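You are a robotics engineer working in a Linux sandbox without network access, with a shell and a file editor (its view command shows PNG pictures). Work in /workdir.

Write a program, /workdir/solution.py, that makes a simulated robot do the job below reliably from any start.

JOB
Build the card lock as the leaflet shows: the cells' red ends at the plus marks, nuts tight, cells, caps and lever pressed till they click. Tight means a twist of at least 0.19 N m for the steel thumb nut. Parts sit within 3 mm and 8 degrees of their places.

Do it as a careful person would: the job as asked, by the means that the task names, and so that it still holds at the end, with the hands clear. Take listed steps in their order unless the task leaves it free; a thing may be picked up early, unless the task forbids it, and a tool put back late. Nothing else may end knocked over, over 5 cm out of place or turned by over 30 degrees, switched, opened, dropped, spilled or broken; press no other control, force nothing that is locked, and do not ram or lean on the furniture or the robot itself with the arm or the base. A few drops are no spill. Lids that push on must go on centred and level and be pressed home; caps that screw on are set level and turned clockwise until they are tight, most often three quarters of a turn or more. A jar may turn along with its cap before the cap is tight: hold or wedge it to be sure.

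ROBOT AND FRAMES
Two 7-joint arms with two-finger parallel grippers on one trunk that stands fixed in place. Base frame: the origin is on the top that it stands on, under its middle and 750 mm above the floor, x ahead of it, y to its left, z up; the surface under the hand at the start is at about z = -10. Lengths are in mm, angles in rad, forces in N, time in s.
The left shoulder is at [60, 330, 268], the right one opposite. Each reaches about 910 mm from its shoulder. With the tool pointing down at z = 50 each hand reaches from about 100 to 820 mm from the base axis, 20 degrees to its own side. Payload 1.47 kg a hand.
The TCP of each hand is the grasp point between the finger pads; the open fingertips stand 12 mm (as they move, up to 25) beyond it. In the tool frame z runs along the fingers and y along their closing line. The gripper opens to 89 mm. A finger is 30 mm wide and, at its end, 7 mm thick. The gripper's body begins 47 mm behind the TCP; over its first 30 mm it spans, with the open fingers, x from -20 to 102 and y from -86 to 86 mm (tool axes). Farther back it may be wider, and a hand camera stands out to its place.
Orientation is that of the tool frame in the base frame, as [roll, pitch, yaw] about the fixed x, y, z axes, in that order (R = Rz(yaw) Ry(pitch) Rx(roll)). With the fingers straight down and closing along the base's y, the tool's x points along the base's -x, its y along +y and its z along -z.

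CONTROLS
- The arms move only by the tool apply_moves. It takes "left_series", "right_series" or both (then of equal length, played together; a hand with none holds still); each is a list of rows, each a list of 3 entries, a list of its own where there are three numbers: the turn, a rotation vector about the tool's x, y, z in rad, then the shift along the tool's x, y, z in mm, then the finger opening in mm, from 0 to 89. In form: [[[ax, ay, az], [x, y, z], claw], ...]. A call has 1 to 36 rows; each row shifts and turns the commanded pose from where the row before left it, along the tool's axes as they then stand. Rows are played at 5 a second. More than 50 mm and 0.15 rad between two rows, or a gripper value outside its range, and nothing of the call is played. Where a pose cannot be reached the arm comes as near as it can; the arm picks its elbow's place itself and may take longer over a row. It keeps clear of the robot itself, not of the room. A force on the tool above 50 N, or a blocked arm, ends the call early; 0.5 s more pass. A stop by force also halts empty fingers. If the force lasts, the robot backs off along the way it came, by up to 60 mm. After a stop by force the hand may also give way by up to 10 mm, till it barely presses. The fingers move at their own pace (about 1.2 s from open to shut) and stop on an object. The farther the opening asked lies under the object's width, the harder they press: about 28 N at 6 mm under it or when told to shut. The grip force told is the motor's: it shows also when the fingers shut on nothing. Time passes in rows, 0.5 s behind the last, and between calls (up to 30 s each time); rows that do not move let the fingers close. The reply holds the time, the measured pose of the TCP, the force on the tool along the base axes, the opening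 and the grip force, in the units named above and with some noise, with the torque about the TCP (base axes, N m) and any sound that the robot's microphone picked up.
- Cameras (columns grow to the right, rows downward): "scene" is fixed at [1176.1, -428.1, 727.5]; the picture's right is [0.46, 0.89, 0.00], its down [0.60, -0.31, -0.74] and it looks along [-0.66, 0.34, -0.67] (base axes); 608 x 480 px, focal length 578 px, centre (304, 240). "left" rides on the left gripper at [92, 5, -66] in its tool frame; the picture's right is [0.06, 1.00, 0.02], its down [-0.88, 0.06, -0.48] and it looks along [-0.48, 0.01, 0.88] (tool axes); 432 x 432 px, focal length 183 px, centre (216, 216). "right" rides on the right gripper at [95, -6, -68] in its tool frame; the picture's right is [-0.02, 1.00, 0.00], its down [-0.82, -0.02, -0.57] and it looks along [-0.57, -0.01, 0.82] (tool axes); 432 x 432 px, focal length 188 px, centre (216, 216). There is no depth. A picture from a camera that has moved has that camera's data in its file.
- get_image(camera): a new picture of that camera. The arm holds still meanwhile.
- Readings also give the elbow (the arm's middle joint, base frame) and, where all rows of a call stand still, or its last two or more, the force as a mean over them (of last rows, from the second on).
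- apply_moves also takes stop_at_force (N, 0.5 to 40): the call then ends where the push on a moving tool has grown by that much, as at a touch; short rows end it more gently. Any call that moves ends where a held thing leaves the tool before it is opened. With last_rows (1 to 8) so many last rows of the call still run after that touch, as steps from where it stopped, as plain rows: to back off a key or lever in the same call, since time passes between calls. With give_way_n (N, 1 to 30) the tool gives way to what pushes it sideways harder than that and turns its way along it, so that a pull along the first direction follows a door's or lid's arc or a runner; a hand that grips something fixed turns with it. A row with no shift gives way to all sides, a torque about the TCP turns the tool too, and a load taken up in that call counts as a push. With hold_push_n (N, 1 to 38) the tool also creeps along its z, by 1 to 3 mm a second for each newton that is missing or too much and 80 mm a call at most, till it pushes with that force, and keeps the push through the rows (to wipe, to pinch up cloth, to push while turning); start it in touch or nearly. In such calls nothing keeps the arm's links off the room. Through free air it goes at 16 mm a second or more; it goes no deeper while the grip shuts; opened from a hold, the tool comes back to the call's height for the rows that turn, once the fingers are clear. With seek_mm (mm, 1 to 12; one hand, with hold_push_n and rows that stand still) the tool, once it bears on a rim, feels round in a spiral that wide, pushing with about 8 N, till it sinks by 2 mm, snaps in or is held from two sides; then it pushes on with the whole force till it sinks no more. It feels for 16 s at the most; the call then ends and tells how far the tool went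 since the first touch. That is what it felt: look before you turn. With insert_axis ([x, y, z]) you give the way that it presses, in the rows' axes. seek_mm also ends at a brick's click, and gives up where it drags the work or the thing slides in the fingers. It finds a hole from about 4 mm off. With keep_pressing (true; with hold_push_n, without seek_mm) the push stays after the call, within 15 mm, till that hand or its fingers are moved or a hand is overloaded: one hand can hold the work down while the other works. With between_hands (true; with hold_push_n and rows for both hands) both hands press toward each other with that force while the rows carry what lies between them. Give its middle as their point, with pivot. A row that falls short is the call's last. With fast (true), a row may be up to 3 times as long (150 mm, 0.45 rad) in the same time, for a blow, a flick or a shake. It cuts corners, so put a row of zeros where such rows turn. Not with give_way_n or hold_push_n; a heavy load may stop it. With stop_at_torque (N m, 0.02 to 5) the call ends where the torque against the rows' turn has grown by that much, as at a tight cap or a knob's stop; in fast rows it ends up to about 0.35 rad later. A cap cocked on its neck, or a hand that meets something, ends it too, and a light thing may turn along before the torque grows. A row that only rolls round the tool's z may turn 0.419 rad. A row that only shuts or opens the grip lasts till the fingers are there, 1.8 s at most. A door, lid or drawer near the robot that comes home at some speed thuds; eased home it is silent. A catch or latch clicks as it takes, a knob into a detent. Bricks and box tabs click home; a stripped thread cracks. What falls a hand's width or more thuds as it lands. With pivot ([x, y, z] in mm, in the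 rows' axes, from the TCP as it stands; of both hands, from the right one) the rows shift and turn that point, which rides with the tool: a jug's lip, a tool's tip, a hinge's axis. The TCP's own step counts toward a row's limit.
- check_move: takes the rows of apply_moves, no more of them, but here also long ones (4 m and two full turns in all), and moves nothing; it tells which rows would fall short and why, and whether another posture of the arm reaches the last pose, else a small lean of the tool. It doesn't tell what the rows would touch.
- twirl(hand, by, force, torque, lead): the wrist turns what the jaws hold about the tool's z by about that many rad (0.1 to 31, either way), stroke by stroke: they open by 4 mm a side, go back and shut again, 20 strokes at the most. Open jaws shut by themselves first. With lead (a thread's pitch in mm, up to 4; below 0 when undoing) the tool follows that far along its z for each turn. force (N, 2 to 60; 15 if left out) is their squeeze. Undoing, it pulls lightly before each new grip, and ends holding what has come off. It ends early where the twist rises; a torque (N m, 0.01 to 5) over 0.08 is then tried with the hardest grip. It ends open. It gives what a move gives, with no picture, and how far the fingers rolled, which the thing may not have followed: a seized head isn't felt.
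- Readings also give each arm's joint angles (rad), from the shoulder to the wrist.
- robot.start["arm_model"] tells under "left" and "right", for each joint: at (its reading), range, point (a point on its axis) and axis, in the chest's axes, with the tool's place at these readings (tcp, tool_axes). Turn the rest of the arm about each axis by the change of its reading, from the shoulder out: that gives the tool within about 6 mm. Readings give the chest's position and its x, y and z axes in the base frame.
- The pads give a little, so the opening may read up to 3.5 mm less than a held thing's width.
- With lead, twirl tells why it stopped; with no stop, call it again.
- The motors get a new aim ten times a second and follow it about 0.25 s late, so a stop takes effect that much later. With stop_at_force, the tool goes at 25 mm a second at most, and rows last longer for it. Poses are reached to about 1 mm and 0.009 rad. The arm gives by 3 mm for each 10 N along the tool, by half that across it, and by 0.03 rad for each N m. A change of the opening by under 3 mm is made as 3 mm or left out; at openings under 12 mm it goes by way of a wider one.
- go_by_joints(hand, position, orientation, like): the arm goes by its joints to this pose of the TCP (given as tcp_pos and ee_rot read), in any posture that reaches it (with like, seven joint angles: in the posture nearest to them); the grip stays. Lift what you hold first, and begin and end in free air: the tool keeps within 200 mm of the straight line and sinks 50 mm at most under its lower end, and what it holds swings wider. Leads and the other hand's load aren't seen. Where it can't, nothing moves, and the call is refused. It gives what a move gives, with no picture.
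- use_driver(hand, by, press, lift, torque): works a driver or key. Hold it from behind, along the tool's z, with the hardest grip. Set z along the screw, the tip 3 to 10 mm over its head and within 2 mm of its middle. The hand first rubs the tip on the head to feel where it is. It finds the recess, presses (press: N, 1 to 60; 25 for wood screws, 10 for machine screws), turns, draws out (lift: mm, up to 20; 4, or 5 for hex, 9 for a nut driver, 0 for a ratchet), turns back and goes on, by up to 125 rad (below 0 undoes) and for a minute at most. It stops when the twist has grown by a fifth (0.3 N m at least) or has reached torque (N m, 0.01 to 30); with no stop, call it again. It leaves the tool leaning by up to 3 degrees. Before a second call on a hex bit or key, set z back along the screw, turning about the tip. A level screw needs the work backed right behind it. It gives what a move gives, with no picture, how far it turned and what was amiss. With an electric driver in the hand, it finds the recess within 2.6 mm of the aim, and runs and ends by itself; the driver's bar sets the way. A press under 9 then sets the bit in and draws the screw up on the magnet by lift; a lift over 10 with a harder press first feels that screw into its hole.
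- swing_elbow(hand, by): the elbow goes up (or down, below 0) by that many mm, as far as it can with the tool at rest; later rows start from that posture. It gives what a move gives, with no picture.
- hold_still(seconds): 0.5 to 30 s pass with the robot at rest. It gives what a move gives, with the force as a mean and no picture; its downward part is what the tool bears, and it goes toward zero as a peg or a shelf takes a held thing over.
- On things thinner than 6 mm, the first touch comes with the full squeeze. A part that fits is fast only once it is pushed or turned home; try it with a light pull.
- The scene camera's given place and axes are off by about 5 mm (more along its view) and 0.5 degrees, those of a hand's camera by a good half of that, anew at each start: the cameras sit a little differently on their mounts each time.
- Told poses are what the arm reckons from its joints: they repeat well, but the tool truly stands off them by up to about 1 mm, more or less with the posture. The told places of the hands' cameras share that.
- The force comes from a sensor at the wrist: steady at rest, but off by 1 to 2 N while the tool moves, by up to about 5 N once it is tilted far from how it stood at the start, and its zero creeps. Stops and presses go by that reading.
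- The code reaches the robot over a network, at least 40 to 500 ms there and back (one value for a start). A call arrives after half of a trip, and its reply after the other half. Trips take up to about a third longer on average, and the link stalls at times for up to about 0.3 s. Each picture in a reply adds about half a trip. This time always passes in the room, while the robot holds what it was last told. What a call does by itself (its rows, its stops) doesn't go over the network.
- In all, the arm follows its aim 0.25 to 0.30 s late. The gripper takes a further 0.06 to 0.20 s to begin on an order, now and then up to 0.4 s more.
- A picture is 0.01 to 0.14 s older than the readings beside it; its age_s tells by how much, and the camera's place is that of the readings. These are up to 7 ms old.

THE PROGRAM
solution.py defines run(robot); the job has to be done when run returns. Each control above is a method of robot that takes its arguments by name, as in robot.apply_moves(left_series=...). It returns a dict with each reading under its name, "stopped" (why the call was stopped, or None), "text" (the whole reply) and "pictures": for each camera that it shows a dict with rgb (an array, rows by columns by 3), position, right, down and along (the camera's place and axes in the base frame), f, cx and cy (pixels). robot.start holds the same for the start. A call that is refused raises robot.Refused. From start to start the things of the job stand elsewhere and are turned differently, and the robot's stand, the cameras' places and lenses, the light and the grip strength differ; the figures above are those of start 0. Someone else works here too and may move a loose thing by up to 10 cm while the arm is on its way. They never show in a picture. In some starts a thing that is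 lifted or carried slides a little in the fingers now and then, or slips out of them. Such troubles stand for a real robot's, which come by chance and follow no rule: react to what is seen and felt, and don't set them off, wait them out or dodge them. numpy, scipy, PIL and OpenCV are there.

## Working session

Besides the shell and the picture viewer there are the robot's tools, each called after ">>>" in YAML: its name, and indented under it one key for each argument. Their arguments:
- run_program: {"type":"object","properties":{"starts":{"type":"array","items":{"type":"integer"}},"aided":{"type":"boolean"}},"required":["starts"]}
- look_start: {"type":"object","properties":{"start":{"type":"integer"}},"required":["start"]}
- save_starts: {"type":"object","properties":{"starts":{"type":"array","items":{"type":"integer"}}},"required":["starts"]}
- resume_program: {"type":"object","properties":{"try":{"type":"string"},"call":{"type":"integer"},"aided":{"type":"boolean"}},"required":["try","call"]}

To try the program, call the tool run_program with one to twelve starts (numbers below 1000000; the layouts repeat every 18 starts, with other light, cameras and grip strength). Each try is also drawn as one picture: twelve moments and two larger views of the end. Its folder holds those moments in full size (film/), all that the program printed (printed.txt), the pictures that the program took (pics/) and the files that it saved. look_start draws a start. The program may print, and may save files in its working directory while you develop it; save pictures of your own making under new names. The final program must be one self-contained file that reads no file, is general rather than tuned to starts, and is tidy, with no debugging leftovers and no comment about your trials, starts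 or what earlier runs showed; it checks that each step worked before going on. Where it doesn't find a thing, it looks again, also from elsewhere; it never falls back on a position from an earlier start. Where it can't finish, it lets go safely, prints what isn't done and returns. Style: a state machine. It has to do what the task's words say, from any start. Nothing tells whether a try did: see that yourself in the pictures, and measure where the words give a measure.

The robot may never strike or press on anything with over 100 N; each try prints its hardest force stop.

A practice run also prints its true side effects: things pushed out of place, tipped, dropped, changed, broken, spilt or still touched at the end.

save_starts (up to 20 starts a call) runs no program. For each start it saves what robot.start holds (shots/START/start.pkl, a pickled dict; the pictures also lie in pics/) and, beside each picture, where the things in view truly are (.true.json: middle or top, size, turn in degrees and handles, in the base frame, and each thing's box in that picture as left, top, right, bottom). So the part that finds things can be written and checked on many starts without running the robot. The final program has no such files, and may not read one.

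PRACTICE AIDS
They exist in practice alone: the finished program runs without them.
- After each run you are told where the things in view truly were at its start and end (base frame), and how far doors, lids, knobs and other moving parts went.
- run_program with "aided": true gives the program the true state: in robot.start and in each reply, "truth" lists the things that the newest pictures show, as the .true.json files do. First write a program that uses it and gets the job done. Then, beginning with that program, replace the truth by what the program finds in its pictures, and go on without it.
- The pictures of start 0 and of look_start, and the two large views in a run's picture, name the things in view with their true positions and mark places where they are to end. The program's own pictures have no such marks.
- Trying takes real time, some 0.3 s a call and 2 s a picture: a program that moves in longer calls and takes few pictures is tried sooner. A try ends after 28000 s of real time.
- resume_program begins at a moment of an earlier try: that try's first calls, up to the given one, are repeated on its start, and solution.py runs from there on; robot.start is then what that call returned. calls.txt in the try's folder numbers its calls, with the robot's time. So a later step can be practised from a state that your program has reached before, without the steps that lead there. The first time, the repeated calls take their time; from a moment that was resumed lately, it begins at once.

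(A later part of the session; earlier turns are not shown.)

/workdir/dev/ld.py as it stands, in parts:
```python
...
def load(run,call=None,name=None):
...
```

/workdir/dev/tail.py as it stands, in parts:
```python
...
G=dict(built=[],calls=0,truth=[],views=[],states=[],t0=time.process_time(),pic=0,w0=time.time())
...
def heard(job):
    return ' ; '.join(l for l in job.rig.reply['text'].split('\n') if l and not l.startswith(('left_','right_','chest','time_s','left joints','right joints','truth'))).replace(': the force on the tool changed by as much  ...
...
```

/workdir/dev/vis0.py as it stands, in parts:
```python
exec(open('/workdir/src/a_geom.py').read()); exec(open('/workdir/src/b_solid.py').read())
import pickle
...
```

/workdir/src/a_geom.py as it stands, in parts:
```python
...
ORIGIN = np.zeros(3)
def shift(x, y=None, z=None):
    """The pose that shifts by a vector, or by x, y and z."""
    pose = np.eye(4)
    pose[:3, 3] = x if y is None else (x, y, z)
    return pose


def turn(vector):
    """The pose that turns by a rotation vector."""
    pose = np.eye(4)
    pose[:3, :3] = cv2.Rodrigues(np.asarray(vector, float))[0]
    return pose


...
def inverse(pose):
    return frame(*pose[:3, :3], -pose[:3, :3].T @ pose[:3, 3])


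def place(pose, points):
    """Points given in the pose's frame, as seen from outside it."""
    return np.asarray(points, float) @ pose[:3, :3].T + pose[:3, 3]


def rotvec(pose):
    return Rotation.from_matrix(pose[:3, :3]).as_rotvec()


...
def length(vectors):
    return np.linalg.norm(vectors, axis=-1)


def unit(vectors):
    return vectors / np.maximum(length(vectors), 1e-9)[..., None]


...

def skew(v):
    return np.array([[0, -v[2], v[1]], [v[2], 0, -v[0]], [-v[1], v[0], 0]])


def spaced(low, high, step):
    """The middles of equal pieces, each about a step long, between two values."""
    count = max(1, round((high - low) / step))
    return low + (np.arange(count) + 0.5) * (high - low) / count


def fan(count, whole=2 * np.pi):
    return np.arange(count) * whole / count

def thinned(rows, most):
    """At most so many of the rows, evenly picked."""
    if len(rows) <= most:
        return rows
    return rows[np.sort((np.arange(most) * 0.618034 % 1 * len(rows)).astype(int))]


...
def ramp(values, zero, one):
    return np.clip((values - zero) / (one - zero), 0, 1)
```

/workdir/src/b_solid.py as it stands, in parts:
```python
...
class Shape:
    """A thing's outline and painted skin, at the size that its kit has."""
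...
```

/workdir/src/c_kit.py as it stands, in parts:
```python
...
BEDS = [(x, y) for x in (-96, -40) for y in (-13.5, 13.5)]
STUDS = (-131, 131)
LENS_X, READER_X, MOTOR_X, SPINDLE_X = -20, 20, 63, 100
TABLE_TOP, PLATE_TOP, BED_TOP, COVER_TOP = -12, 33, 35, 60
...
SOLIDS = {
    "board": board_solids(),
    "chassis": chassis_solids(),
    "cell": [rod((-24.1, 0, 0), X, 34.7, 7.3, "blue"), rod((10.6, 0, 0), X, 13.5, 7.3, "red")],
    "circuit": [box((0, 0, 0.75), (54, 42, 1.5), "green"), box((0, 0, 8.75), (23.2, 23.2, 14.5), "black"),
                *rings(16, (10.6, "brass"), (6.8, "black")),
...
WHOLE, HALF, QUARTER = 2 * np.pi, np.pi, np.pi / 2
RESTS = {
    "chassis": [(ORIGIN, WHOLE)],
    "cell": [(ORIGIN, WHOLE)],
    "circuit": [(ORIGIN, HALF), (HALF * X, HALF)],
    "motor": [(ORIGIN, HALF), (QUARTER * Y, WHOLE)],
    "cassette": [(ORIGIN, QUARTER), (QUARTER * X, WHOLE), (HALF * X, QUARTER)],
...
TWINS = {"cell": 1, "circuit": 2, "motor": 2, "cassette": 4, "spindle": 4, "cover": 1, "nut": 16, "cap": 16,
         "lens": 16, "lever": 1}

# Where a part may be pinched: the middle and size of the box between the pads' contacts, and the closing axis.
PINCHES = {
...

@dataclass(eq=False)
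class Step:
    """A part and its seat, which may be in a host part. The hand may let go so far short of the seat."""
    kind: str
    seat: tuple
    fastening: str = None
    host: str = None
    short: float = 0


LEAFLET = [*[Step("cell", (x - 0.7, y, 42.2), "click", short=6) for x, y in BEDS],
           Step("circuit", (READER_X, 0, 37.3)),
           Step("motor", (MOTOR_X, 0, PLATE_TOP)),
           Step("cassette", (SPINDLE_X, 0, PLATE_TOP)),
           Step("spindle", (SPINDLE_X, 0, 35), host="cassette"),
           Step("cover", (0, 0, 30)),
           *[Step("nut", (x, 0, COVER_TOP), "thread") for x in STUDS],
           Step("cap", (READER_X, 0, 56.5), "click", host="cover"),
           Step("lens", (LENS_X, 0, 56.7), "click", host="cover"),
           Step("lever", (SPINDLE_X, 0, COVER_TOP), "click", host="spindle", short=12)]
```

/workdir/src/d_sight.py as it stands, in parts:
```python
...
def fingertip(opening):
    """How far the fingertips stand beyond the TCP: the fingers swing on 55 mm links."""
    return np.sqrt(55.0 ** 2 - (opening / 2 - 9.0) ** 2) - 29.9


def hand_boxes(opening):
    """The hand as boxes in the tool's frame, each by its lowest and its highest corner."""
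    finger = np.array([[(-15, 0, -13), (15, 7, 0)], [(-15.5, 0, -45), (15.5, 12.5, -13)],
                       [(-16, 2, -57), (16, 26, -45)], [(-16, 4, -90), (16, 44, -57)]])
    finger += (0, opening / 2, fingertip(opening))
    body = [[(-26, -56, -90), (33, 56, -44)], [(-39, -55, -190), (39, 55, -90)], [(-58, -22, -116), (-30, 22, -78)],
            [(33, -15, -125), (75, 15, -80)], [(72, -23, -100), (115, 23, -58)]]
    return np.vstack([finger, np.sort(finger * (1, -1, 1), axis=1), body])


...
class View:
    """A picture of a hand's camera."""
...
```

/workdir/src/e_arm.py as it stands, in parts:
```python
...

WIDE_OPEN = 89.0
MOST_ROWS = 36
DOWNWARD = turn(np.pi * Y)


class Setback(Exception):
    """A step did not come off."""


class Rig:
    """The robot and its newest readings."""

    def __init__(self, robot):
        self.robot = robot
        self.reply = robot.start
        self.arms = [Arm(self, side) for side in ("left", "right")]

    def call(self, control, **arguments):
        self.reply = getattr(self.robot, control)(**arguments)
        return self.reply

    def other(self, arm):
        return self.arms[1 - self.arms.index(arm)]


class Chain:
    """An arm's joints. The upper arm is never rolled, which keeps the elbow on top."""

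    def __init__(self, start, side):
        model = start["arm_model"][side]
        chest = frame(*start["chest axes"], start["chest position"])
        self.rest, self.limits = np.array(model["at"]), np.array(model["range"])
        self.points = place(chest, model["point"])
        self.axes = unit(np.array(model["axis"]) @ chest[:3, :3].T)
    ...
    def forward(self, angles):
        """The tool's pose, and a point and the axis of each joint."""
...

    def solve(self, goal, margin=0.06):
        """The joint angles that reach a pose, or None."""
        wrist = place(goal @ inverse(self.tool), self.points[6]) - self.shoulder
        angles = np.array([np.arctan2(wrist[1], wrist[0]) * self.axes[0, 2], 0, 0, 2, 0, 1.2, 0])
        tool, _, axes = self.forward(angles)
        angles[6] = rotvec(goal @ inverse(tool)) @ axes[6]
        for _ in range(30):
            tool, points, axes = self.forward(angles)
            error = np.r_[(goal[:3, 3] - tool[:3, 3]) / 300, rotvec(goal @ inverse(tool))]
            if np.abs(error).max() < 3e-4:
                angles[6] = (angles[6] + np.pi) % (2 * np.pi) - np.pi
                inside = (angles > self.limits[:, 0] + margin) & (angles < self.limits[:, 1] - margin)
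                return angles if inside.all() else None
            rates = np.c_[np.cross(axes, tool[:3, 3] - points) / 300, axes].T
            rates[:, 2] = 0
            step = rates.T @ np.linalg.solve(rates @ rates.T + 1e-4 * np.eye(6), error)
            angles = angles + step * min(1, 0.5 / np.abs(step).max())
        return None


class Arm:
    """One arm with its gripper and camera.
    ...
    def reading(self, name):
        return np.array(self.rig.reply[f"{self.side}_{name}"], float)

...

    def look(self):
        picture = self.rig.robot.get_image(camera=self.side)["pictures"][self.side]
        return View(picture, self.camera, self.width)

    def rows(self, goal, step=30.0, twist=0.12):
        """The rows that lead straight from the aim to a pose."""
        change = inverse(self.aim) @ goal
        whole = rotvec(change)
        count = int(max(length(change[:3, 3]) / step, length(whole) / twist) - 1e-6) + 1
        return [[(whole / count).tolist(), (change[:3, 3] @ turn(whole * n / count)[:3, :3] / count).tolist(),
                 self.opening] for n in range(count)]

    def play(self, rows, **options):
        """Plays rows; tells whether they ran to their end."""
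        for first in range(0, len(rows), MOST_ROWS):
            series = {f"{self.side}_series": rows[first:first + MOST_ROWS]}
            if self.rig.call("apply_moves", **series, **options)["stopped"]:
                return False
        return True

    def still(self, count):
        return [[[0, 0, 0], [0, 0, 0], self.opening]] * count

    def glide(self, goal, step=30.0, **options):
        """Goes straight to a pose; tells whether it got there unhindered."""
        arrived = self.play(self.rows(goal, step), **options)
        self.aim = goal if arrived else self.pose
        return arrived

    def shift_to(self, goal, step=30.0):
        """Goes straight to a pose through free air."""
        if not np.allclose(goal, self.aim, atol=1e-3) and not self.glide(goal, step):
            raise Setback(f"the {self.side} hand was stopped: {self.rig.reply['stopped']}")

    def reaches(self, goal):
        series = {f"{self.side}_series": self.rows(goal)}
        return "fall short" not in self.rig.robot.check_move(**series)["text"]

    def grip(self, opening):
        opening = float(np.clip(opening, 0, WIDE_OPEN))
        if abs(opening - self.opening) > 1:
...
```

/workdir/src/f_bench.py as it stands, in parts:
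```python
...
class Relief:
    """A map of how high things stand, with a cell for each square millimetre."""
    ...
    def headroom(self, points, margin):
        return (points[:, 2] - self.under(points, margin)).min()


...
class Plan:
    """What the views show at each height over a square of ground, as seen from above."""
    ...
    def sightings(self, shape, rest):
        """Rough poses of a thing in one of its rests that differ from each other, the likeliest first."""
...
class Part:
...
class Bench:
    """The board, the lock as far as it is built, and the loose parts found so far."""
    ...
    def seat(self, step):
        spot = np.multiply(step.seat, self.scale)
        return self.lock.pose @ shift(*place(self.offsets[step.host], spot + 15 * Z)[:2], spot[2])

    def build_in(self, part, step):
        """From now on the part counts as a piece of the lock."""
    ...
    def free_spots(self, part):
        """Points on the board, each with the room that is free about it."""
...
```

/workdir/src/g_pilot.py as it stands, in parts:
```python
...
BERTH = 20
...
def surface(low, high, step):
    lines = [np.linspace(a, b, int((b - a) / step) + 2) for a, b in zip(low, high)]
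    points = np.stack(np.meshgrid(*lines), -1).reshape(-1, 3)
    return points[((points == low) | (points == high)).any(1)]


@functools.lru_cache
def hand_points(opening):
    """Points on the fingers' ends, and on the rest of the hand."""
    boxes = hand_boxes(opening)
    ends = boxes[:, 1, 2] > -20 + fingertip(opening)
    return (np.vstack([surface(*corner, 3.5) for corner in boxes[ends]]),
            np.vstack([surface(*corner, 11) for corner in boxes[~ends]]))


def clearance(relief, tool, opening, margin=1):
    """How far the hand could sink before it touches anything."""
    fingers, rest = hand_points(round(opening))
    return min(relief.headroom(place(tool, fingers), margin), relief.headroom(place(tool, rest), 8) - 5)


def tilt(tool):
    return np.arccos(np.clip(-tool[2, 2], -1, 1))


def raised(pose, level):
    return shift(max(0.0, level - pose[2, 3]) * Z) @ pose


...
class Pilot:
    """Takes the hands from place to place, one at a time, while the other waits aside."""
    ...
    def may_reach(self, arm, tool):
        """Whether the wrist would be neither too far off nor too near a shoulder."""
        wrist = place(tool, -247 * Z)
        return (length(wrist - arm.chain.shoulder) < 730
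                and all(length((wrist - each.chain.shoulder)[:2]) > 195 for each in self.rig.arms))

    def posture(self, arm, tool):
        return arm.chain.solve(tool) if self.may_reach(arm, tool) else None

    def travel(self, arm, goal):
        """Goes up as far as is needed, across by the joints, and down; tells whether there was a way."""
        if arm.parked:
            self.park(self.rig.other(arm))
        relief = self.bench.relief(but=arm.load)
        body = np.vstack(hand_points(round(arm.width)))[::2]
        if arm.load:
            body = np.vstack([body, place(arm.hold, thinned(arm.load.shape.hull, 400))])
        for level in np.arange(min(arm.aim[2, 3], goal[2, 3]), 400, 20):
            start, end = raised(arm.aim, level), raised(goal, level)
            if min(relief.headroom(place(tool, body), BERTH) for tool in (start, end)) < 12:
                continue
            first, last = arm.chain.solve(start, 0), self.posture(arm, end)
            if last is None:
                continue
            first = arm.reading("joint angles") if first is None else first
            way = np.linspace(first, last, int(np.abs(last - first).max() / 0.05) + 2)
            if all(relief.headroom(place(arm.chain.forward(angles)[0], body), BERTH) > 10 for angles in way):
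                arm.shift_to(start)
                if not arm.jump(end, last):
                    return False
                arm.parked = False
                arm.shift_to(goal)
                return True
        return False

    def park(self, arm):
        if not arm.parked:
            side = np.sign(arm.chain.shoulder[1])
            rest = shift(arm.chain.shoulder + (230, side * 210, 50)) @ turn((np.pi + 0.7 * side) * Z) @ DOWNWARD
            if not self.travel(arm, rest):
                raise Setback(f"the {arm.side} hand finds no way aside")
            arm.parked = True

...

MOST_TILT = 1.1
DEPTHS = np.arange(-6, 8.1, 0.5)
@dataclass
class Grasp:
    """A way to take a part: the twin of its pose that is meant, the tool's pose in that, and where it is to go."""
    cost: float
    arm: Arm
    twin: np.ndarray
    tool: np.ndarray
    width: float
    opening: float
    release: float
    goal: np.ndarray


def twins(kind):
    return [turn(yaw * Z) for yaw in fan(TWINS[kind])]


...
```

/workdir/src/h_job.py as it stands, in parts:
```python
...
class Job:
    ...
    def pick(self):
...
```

```bash
cd /workdir && cp -r src /tmp/src_014 && python - <<'EOF'
import re
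def sub(path, old, new, count=1):
    s=open(path).read(); assert old in s,(path,old); open(path,'w').write(s.replace(old,new,count))
def between(path, a, b, new):
    s=open(path).read(); i=s.index(a); j=s.index(b,i) if b else len(s); open(path,'w').write(s[:i]+new+s[j:])
open('dev/ed.py','w').write('''def sub(path, old, new, count=1):
    path='/workdir/'+path; s=open(path).read(); assert old in s,(path,old); open(path,'w').write(s.replace(old,new,count))
def between(path, a, b, new):
    path='/workdir/'+path; s=open(path).read(); i=s.index(a); j=s.index(b,i) if b else len(s); open(path,'w').write(s[:i]+new+s[j:])
''')
between('src/a_geom.py','def skew','def spaced','')
between('src/c_kit.py','# Where a part may be pinched',None,'''# Where a part may be pinched: the pose and size of a box between the pads, which close along its y.
CROSSWISE = turn(QUARTER * Z)
PINCHES = {
    "cell": [(shift(ORIGIN), (30, 14.6, 0))],
    "circuit": [(shift(10 * Z), (23.2, 23.2, 12)), (shift(10 * Z) @ CROSSWISE, (23.2, 23.2, 12)),
                (shift(0.75 * Z), (54, 42, 0))],
    "motor": [(shift(10 * Z), (15.9, 35.7, 12)), (shift(10 * Z) @ CROSSWISE, (35.7, 15.9, 12))],
    "cassette": [(shift(10 * Z), (35.7, 35.7, 12))],
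    "spindle": [(shift(40 * Z), (7.8, 7.8, 24))],
    "cover": [(shift(18 * Z), (40, 58, 24))],
    "nut": [(shift(10.5 * Z), (0, 25.8, 9))],
    "cap": [(shift(7.6 * Z), (0, 39.8, 8.2))],
    "lens": [(shift(7.4 * Z), (0, 16, 8.1))],
    "lever": [(shift(30 * Z) @ CROSSWISE, (0, 24, 30)), (shift(11 * Z), (0, 24, 22)),
              *[(shift(0, -32, 35.6) @ turn(roll * Y) @ CROSSWISE, (30, 18, 0))
                for roll in (0, 1.1, -1.1, 1.25, -1.25, 1.4, -1.4, QUARTER)]],
}


@dataclass(eq=False)
class Step:
    """A part and its seat, which may be in a host part.

    The other lengths are heights above the seat: a part that misses it lands on the rim, one
    that finds it sinks without force till it is snug, and the hand may let go so far short.
    """
    kind: str
    seat: tuple
    rim: float
    snug: float = 0
    short: float = 0
    fastening: str = None
    host: str = None


LEAFLET = [*[Step("cell", (x - 0.7, y, 42.2), rim=9.9, snug=5.7, short=6, fastening="click") for x, y in BEDS],
           Step("circuit", (READER_X, 0, 37.3), rim=4.5),
           Step("motor", (MOTOR_X, 0, PLATE_TOP), rim=5.8),
           Step("cassette", (SPINDLE_X, 0, PLATE_TOP), rim=5.8),
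           Step("spindle", (SPINDLE_X, 0, PLATE_TOP), rim=16, host="cassette"),
           Step("cover", (0, 0, 30), rim=8),
           *[Step("nut", (x, 0, COVER_TOP), rim=17, snug=5.5, short=5, fastening="thread") for x in STUDS],
           Step("cap", (READER_X, 0, 57), rim=3, snug=1.5, fastening="click", host="cover"),
           Step("lens", (LENS_X, 0, 57), rim=3, snug=1.5, fastening="click", host="cover"),
           Step("lever", (SPINDLE_X, 0, COVER_TOP), rim=25, snug=14, short=14, fastening="click", host="spindle")]


''')
sub('src/d_sight.py','''[[(-15, 0, -13), (15, 7, 0)], [(-15.5, 0, -45), (15.5, 12.5, -13)],''','''[[(-15.3, 0, -45), (15.3, 7, 0)], [(-9, 7, -45), (9, 12.5, -13)],''')
sub('src/d_sight.py','''[(72, -23, -100), (115, 23, -58)]]''','''[(72, -23, -100), (115, 23, -58)], [(-50, -50, -300), (50, 50, -190)]]''')

between('src/e_arm.py','WIDE_OPEN = 89.0','class Chain','''WIDE_OPEN = 89.0
MOST_ROWS, ROW_SHIFT, ROW_TURN = 36, 45.0, 0.14
DOWNWARD = turn(np.pi * Y)


class Setback(Exception):
    """A step did not come off."""


class Rig:
    """The robot, its newest readings, and how many clicks it has heard."""

    def __init__(self, robot):
        self.robot = robot
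        self.reply = robot.start
        self.clicks = 0
        self.arms = [Arm(self, side) for side in ("left", "right")]

    def call(self, control, **arguments):
        self.reply = getattr(self.robot, control)(**arguments)
        self.clicks += any(sound in str(self.reply.get("heard")) for sound in ("snap", "click"))
        return self.reply

    def other(self, arm):
        return self.arms[1 - self.arms.index(arm)]


def rows_needed(start, goal, step=ROW_SHIFT):
    change = inverse(start) @ goal
    return max(length(change[:3, 3]) / step, length(rotvec(change)) / ROW_TURN)


''')
between('src/e_arm.py','    def look(self):',None,'''    def look(self):
        picture = self.rig.robot.get_image(camera=self.side)["pictures"][self.side]
        return View(picture, self.camera, self.width)

    def rows(self, way, step=ROW_SHIFT):
        """The rows that lead from the aim straight to each pose of a way in turn."""
        rows = []
        for start, goal in itertools.pairwise((self.aim, *way)):
            change, count = inverse(start) @ goal, int(rows_needed(start, goal, step)) + 1
            twist = rotvec(change) / count
            rows += [[twist.tolist(), (change[:3, 3] @ turn(twist * n)[:3, :3] / count).tolist(), self.opening]
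                     for n in range(count)]
        return rows

    def still(self, count):
        return [[[0, 0, 0], [0, 0, 0], self.opening]] * count

    def play(self, rows, **options):
        """Plays rows; tells why they were stopped, if they were."""
        for first in range(0, len(rows), MOST_ROWS):
            series = {f"{self.side}_series": rows[first:first + MOST_ROWS]}
            if self.rig.call("apply_moves", **series, **options)["stopped"]:
                break
        return self.rig.reply["stopped"]

    def reaches(self, *way):
        poses = [self.aim, *thinned(np.array(way[:-1]), MOST_ROWS - 1), way[-1]]
        changes = [inverse(start) @ goal for start, goal in itertools.pairwise(poses)]
        rows = [[rotvec(change).tolist(), change[:3, 3].tolist(), self.opening] for change in changes]
        return "fall short" not in self.rig.robot.check_move(**{f"{self.side}_series": rows})["text"]

    def follow(self, *way, step=ROW_SHIFT):
        """Goes through poses in free air. Where the tool ends up tells a little about where it was aimed."""
        stopped = self.play(self.rows(way, step) + self.still(1))
        miss = inverse(way[-1]) @ self.pose
        missed(self, miss)
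        if stopped or length(miss[:3, 3]) > 8:
            self.aim = self.pose
            raise Setback(f"the {self.side} hand did not arrive: {stopped or 'it fell short'}")
        self.aim = way[-1] @ shift(0.3 * miss[:3, 3]) @ turn(0.3 * rotvec(miss))

    def feel(self, way, force, step=1.5):
        """Shifts by a vector or till it touches something, and leans on that by one more row.
        Tells how much of the way is left."""
        goal = shift(way) @ self.aim
        stopped = self.play(self.rows([goal], step), stop_at_force=force, last_rows=1)
        left = (goal - self.pose)[:3, 3] @ unit(way)
        self.aim = shift((step - left) * unit(way)) @ goal if stopped else goal
        return left

    def back_off(self, distance=30.0):
        """Draws the tool back along its fingers after a call that has moved the aim by itself."""
        self.play([[[0, 0, 0], [0, 0, -distance / 3], self.opening]] * 3 + self.still(1))
        self.aim = self.pose

    def grip(self, opening):
        opening = float(np.clip(opening, 0, WIDE_OPEN))
        if abs(opening - self.opening) > 1:
            self.opening = opening
            self.play(self.still(1))

    def jump(self, goal, angles):
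        """Goes to a pose by the joints, in the posture nearest to some angles."""
        orientation = Rotation.from_matrix(goal[:3, :3]).as_euler("xyz")
        self.rig.call("go_by_joints", hand=self.side, position=goal[:3, 3].tolist(),
                      orientation=orientation.tolist(), like=angles.tolist())
        self.aim = self.pose


''')
between('src/g_pilot.py','    def travel(self','    def park(self','''    def route(self, arm, goal):
        """The lowest clear way from above the hand to above a goal, as the joints would swing, or None."""
        relief = self.bench.relief(but=arm.load)
        body = np.vstack(hand_points(round(arm.width)))[::2]
        if arm.load:
            body = np.vstack([body, place(arm.hold, thinned(arm.load.shape.hull, 400))])
        for level in np.arange(min(arm.aim[2, 3], goal[2, 3]), 420, 15):
            start, end = raised(arm.aim, level), raised(goal, level)
            if min(relief.headroom(place(tool, body), BERTH) for tool in (start, end)) < 12:
                continue
            first, last = arm.chain.solve(start, 0), self.posture(arm, end)
            if last is not None:
                way = arm.chain.sweep(arm.reading("joint angles") if first is None else first, last)
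                if all(relief.headroom(place(tool, body), BERTH) > 10 for tool in way):
                    return [start, *way[1:-1], end]
        return None

    def travel(self, arm, goal):
        """Goes up, across and down to a pose; tells whether there was a way."""
        way = self.route(arm, goal)
        if way is None or not arm.reaches(*way, goal):
            return False
        if arm.parked:
            self.park(self.rig.other(arm))
        arm.parked = False
        for leg, step in ((way[:1], 30), (way[1:], ROW_SHIFT), ([goal], 20)):
            if rows_needed(arm.aim, leg[-1]) > 0.04:
                arm.follow(*leg, step=step)
        drift(arm)
        return True

''')
sub('src/e_arm.py','''    def solve(self, goal, margin=0.06):''','''    def sweep(self, first, last):
        """The tool's poses, about a row apart, as the joints swing evenly from one posture to another."""
        rough = [self.forward(angles)[0] for angles in np.linspace(first, last, 13)]
        rows = np.cumsum([0] + [rows_needed(*pair) + 1e-6 for pair in itertools.pairwise(rough)])
        shares = np.interp(np.linspace(0, rows[-1], int(1.1 * rows[-1]) + 2), rows, np.linspace(0, 1, len(rows)))
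        return [self.forward(first + share * (last - first))[0] for share in shares]

    def solve(self, goal, margin=0.06):''')
between('src/g_pilot.py','MOST_TILT = 1.1','DEPTHS','MOST_TILT = 1.42\n')
between('src/g_pilot.py','@functools.lru_cache\ndef pinches',None,'''@dataclass(eq=False)
class Pinch:
    """The jaws' frame on a part, its width there, and for each depth of the fingertips the cost of
    how little they hold."""
    jaws: np.ndarray
    width: float
    costs: np.ndarray

    def tool(self, depth):
        return self.jaws @ shift((depth - fingertip(self.width)) * Z)


@functools.lru_cache
def pinches(kind, shape):
    found = []
    for (pose, size), flip, pitch in itertools.product(PINCHES[kind], fan(2 if TWINS[kind] == 1 else 1), fan(40)):
        pose, size = shift((shape.scale - 1) * pose[:3, 3]) @ pose, np.multiply(size, shape.scale)
        jaws = pose @ turn(flip * Z) @ turn(pitch * Y)
        hull, contacts = (place(inverse(jaws), each) for each in (shape.hull, place(pose, surface(-size / 2, size / 2, 2))))
        proud = hull[np.abs(hull[:, 1]) > size[1] / 2 + 1]
        for aside in (0, 5, -5, 9, -9):
            bites, fouls = (np.minimum(15 - np.abs(each[:, :1] - aside), DEPTHS - each[:, 2:]).max(0, initial=-9)
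                            for each in (contacts, proud))
            costs = np.where((bites > 2.4) & (fouls < -1.5), 3 / np.clip(bites, 1, 14) + abs(aside) / 15, np.inf)
            if costs.min() < np.inf:
                found += [Pinch(jaws @ shift(aside * X) @ turn(roll * X), size[1], costs + 3 * abs(roll))
                          for roll in (0, 0.2, -0.2)]
    return found


class Reach:
    """How well the hands can pinch a part at any of some poses.

    Each of the gaps is how much wider the jaws open, the margin that they keep, and a cost.
    """

    def __init__(self, pilot, relief, poses, gaps):
        self.pilot, self.relief, self.poses, self.gaps = pilot, relief, np.array(poses), gaps
        self.options = functools.cache(self.options)

    def least_tilt(self, pinch):
        return np.arccos(np.clip(-(self.poses[:, 2, :3] @ pinch.jaws[:3, 2]).min(), -1, 1))

    def deepest(self, pose, pinch, gap, margin):
        """The greatest depth of the fingertips at which the hand is clear, open or shut."""
        def blocked(depth):
            tool = pose @ pinch.tool(depth)
            return any(clearance(self.relief, tool, pinch.width + more, margin) < 1 for more in (2 * margin, gap))

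        depths = DEPTHS[pinch.costs < np.inf]
        if any(map(blocked, (depths[0], -15, -30))):
            return -np.inf
        return depths[bisect.bisect(depths, False, lo=1, key=blocked) - 1]

    def strain(self, arm, tool):
        """The cost of the posture that an arm needs there and on its way out."""
        cost = 0.0
        for pose in (tool, tool @ shift(-40 * Z), shift(60 * Z) @ tool):
            angles = self.pilot.posture(arm, pose)
            if angles is None:
                return np.inf
            cost = max(cost, 0.2 * (angles[3] - 1.8) ** 2 + ramp(angles[3], 2.6, 2.9) + ramp(abs(angles[6]), 2.6, 3)
                       + ramp(abs(angles[5]), 0.4, 0.1))
        return cost

    def options(self, pinch):
        """For each arm that can, and each depth, the cheapest way as (cost, number of the pose, opening)."""
        best = {}
        for number, pose in enumerate(self.poses):
            tool = pose @ pinch.tool(3)
            arms = [arm for arm in self.pilot.rig.arms if tilt(tool) < MOST_TILT and self.pilot.may_reach(arm, tool)]
            limits = [(self.deepest(pose, pinch, gap, margin), gap, cost) for gap, margin, cost in self.gaps if arms]
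            for arm in arms if arms and max(limits)[0] > -np.inf else ():
                strain = self.strain(arm, tool) + 2 * tilt(tool)
                for limit, gap, cost in limits if strain < np.inf else ():
                    best[arm] = [min(old, (strain + cost, number, pinch.width + gap)) if depth <= limit else old
                                 for depth, old in zip(DEPTHS, best.get(arm, itertools.repeat((np.inf, 0, 0))))]
        return best


class GraspPlanner:
    """Finds grasps with which a hand can take a part and also bring it to one of some poses."""

    def __init__(self, pilot, part):
        self.pilot, self.part = pilot, part
        self.relief = pilot.bench.relief(but=part)

    def source(self, pose):
        return Reach(self.pilot, self.relief, [pose @ twin for twin in twins(self.part.kind)],
                     ((18, 3, 0), (10, 2, 0.3), (6, 1, 0.9)))

    def target(self, poses, short):
        return Reach(self.pilot, self.relief, [shift(short * Z) @ pose for pose in poses], ((10, 1, 0), (4, 1, 0.1)))

    def grasps(self, source, target):
        """The grasps, the cheapest first."""
        bounds = {}
        for pinch in pinches(self.part.kind, self.part.shape):
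            tilts = source.least_tilt(pinch), target.least_tilt(pinch)
            if max(tilts) < MOST_TILT:
                bounds[pinch] = 2 * tilts[0] + 3 * tilts[1] + pinch.costs.min()
        found = []
        for pinch in sorted(bounds, key=bounds.get):
            if len(found) > 3 and bounds[pinch] > min(grasp.cost for grasp in found):
                break
            if not all(reach.options(pinch) for reach in sorted((target, source), key=lambda reach: len(reach.poses))):
                continue
            picks, puts = source.options(pinch), target.options(pinch)
            for arm in (arm for arm in picks if arm in puts):
                costs = [bite + pick[0] + 1.5 * put[0] for bite, pick, put in zip(pinch.costs, picks[arm], puts[arm])]
                n = np.argmin(costs)
                if costs[n] < np.inf:
                    (_, start, opening), (_, goal, release) = picks[arm][n], puts[arm][n]
                    found.append(Grasp(costs[n], arm, pinch.tool(DEPTHS[n]), pinch.width, opening, release,
                                       source.poses[start], target.poses[goal]))
        return sorted(found, key=lambda grasp: grasp.cost)


''')
between('src/g_pilot.py','class Grasp:','def twins','''class Grasp:
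    """A way to take a part from one pose to another: the tool's pose on the part, and the jaws' openings."""
    cost: float
    arm: Arm
    tool: np.ndarray
    width: float
    opening: float
    release: float
    start: np.ndarray
    goal: np.ndarray


''')
EOF
cat > dev/tlever.py <<'EOF'
exec(open('/workdir/dev/lib.py').read())
import json
class R: pass
def bench_of(n):
    r=R(); r.start=pickle.load(open(f'/workdir/shots/{n}/start.pkl','rb')); rig=Rig(r)
    try: C=pickle.load(open(f'/workdir/shots/{n}/C.pkl','rb'))
    except Exception:
        V=[View(r.start['pictures'][a.side],a.camera,a.width) for a in rig.arms]
        C=next(Plan(V,(450,0),450,Relief(2.0),[]).sightings(Shape(SOLIDS['chassis'],.96),RESTS['chassis'][0])); pickle.dump(C,open(f'/workdir/shots/{n}/C.pkl','wb'))
    return rig,Bench(C,.96,[(60,330),(60,-330),(0,0)])
if __name__=='__main__':
  for n in map(int,sys.argv[1:]):
    rig,B=bench_of(n); P=Pilot(rig,B); out=f'{n}: {B.pose[:2,3].round()} yaw {np.degrees(np.arctan2(B.pose[1,0],B.pose[0,0])):.0f}'
    for st in LEAFLET[:-1]:
        p=Part(st.kind,B.shapes[st.kind],B.seat(st)); B.parts.append(p); B.build_in(p,st)
    st=LEAFLET[-1]; p=Part('lever',B.shapes['lever'],shift(900,900,0)); B.parts.append(p); G=GraspPlanner(P,p); T=G.target([B.seat(st)],st.short)
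    spots,room=B.free_spots(p)
    d=np.array([length((spots-a.chain.shoulder)[:,:2]) for a in rig.arms])
    spot=spots[np.argmax(np.minimum(room,p.shape.radius+25)-0.1*np.abs(d-480).max(0))]
    for tip in (QUARTER*Y,-QUARTER*Y):
        t=time.time(); gs=[]
        for yaw in fan(12):
            pose=shift(spot)@turn(yaw*Z)@turn(tip)@shift(-p.shape.middle); pose=shift((spot[2]-place(pose,p.shape.hull)[:,2].min())*Z)@pose
            gs+=G.grasps(G.source(pose),T)[:1]
        if gs:
            g=min(gs,key=lambda g:g.cost); out+=f' | {len(gs)} {g.arm.side[0]} c{g.cost:.1f} t{np.degrees(tilt(g.start@g.tool)):.0f}/{np.degrees(tilt(g.goal@g.tool)):.0f} tip{place(g.tool,[0,0,fingertip(g.width)]).round()} {time.time()-t:.0f}s'
        else: out+=f' | NONE {time.time()-t:.0f}s'
    print(out,flush=True)
EOF
export OMP_NUM_THREADS=1; (timeout 560 python dev/tlever.py 0 1 2 3 4 5 6 7 8 > /tmp/a.txt 2>&1 & timeout 560 python dev/tlever.py 9 10 11 12 13 14 15 16 17 > /tmp/b.txt 2>&1; wait); cat /tmp/a.txt /tmp/b.txt | tr -s ' '
```

```text
0: [567. 45.] yaw 4 | 12 r c5.2 t36/54 tip[-0. 0. -1.] 8s | NONE 4s
1: [405. 45.] yaw -89 | 12 l c5.5 t36/54 tip[-0. 0. -1.] 14s | 12 r c5.8 t18/72 tip[ -3. -31. 33.] 24s
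2: [ 405. -108.] yaw -86 | 12 l c5.3 t36/54 tip[-0. 0. -1.] 10s | 12 r c5.4 t18/72 tip[ -3. -31. 33.] 12s
3: [414. -27.] yaw -86 | 12 l c5.3 t36/54 tip[-0. 0. -1.] 11s | 12 r c5.4 t18/72 tip[ -3. -31. 33.] 15s
4: [364. 76.] yaw -89 | 12 l c5.7 t36/54 tip[-0. 0. -1.] 11s | 12 l c6.0 t20/72 tip[ -2. -30. 34.] 19s
5: [378. 50.] yaw -93 | 12 l c5.4 t36/54 tip[-0. 0. -1.] 13s | 12 r c6.2 t26/73 tip[ 0. -31. 34.] 22s
6: [378. -4.] yaw -96 | 12 l c5.3 t36/54 tip[-0. 0. -1.] 15s | 12 r c6.2 t26/73 tip[ 0. -31. 34.] 19s
7: [423. -45.] yaw -89 | 12 l c5.3 t36/54 tip[-0. 0. -1.] 13s | 12 r c5.4 t18/72 tip[ -3. -31. 33.] 16s
8: [418. -4.] yaw -93 | 12 r c5.7 t36/54 tip[-0. 0. -1.] 14s | 12 r c5.8 t20/72 tip[ -2. -31. 34.] 26s
9: [400. 45.] yaw -96 | 12 l c5.4 t36/54 tip[-0. 0. -1.] 15s | 12 l c5.2 t45/45 tip[ 1. -0. -1.] 18s
10: [414. 54.] yaw -86 | 12 r c5.4 t36/54 tip[-0. 0. -1.] 13s | 12 r c5.5 t18/72 tip[ -3. -31. 33.] 21s
11: [382. 112.] yaw -82 | 12 r c5.4 t36/54 tip[-0. 0. -1.] 9s | 12 l c5.1 t45/45 tip[ 1. -0. -1.] 14s
12: [378. -18.] yaw -86 | 12 r c5.6 t36/54 tip[-0. 0. -1.] 14s | 12 r c5.8 t20/72 tip[ -2. -31. 34.] 21s
13: [410. 0.] yaw -86 | 12 l c5.3 t36/54 tip[-0. 0. -1.] 12s | 12 r c5.5 t18/72 tip[ -3. -31. 33.] 21s
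14: [418. -22.] yaw -82 | 12 r c5.3 t36/54 tip[-0. 0. -1.] 14s | 12 r c5.1 t45/45 tip[ 1. -0. -1.] 12s
15: [382. 50.] yaw -93 | 12 l c5.4 t36/54 tip[-0. 0. -1.] 14s | 12 r c6.2 t26/73 tip[ 0. -31. 34.] 24s
16: [396. 68.] yaw -89 | 12 r c5.6 t36/54 tip[-0. 0. -1.] 13s | 12 r c5.8 t20/72 tip[ -2. -31. 34.] 23s
17: [405. -32.] yaw -96 | 12 l c5.3 t36/54 tip[-0. 0. -1.] 14s | 12 r c6.1 t20/72 tip[ -2. -31. 34.] 19s
```

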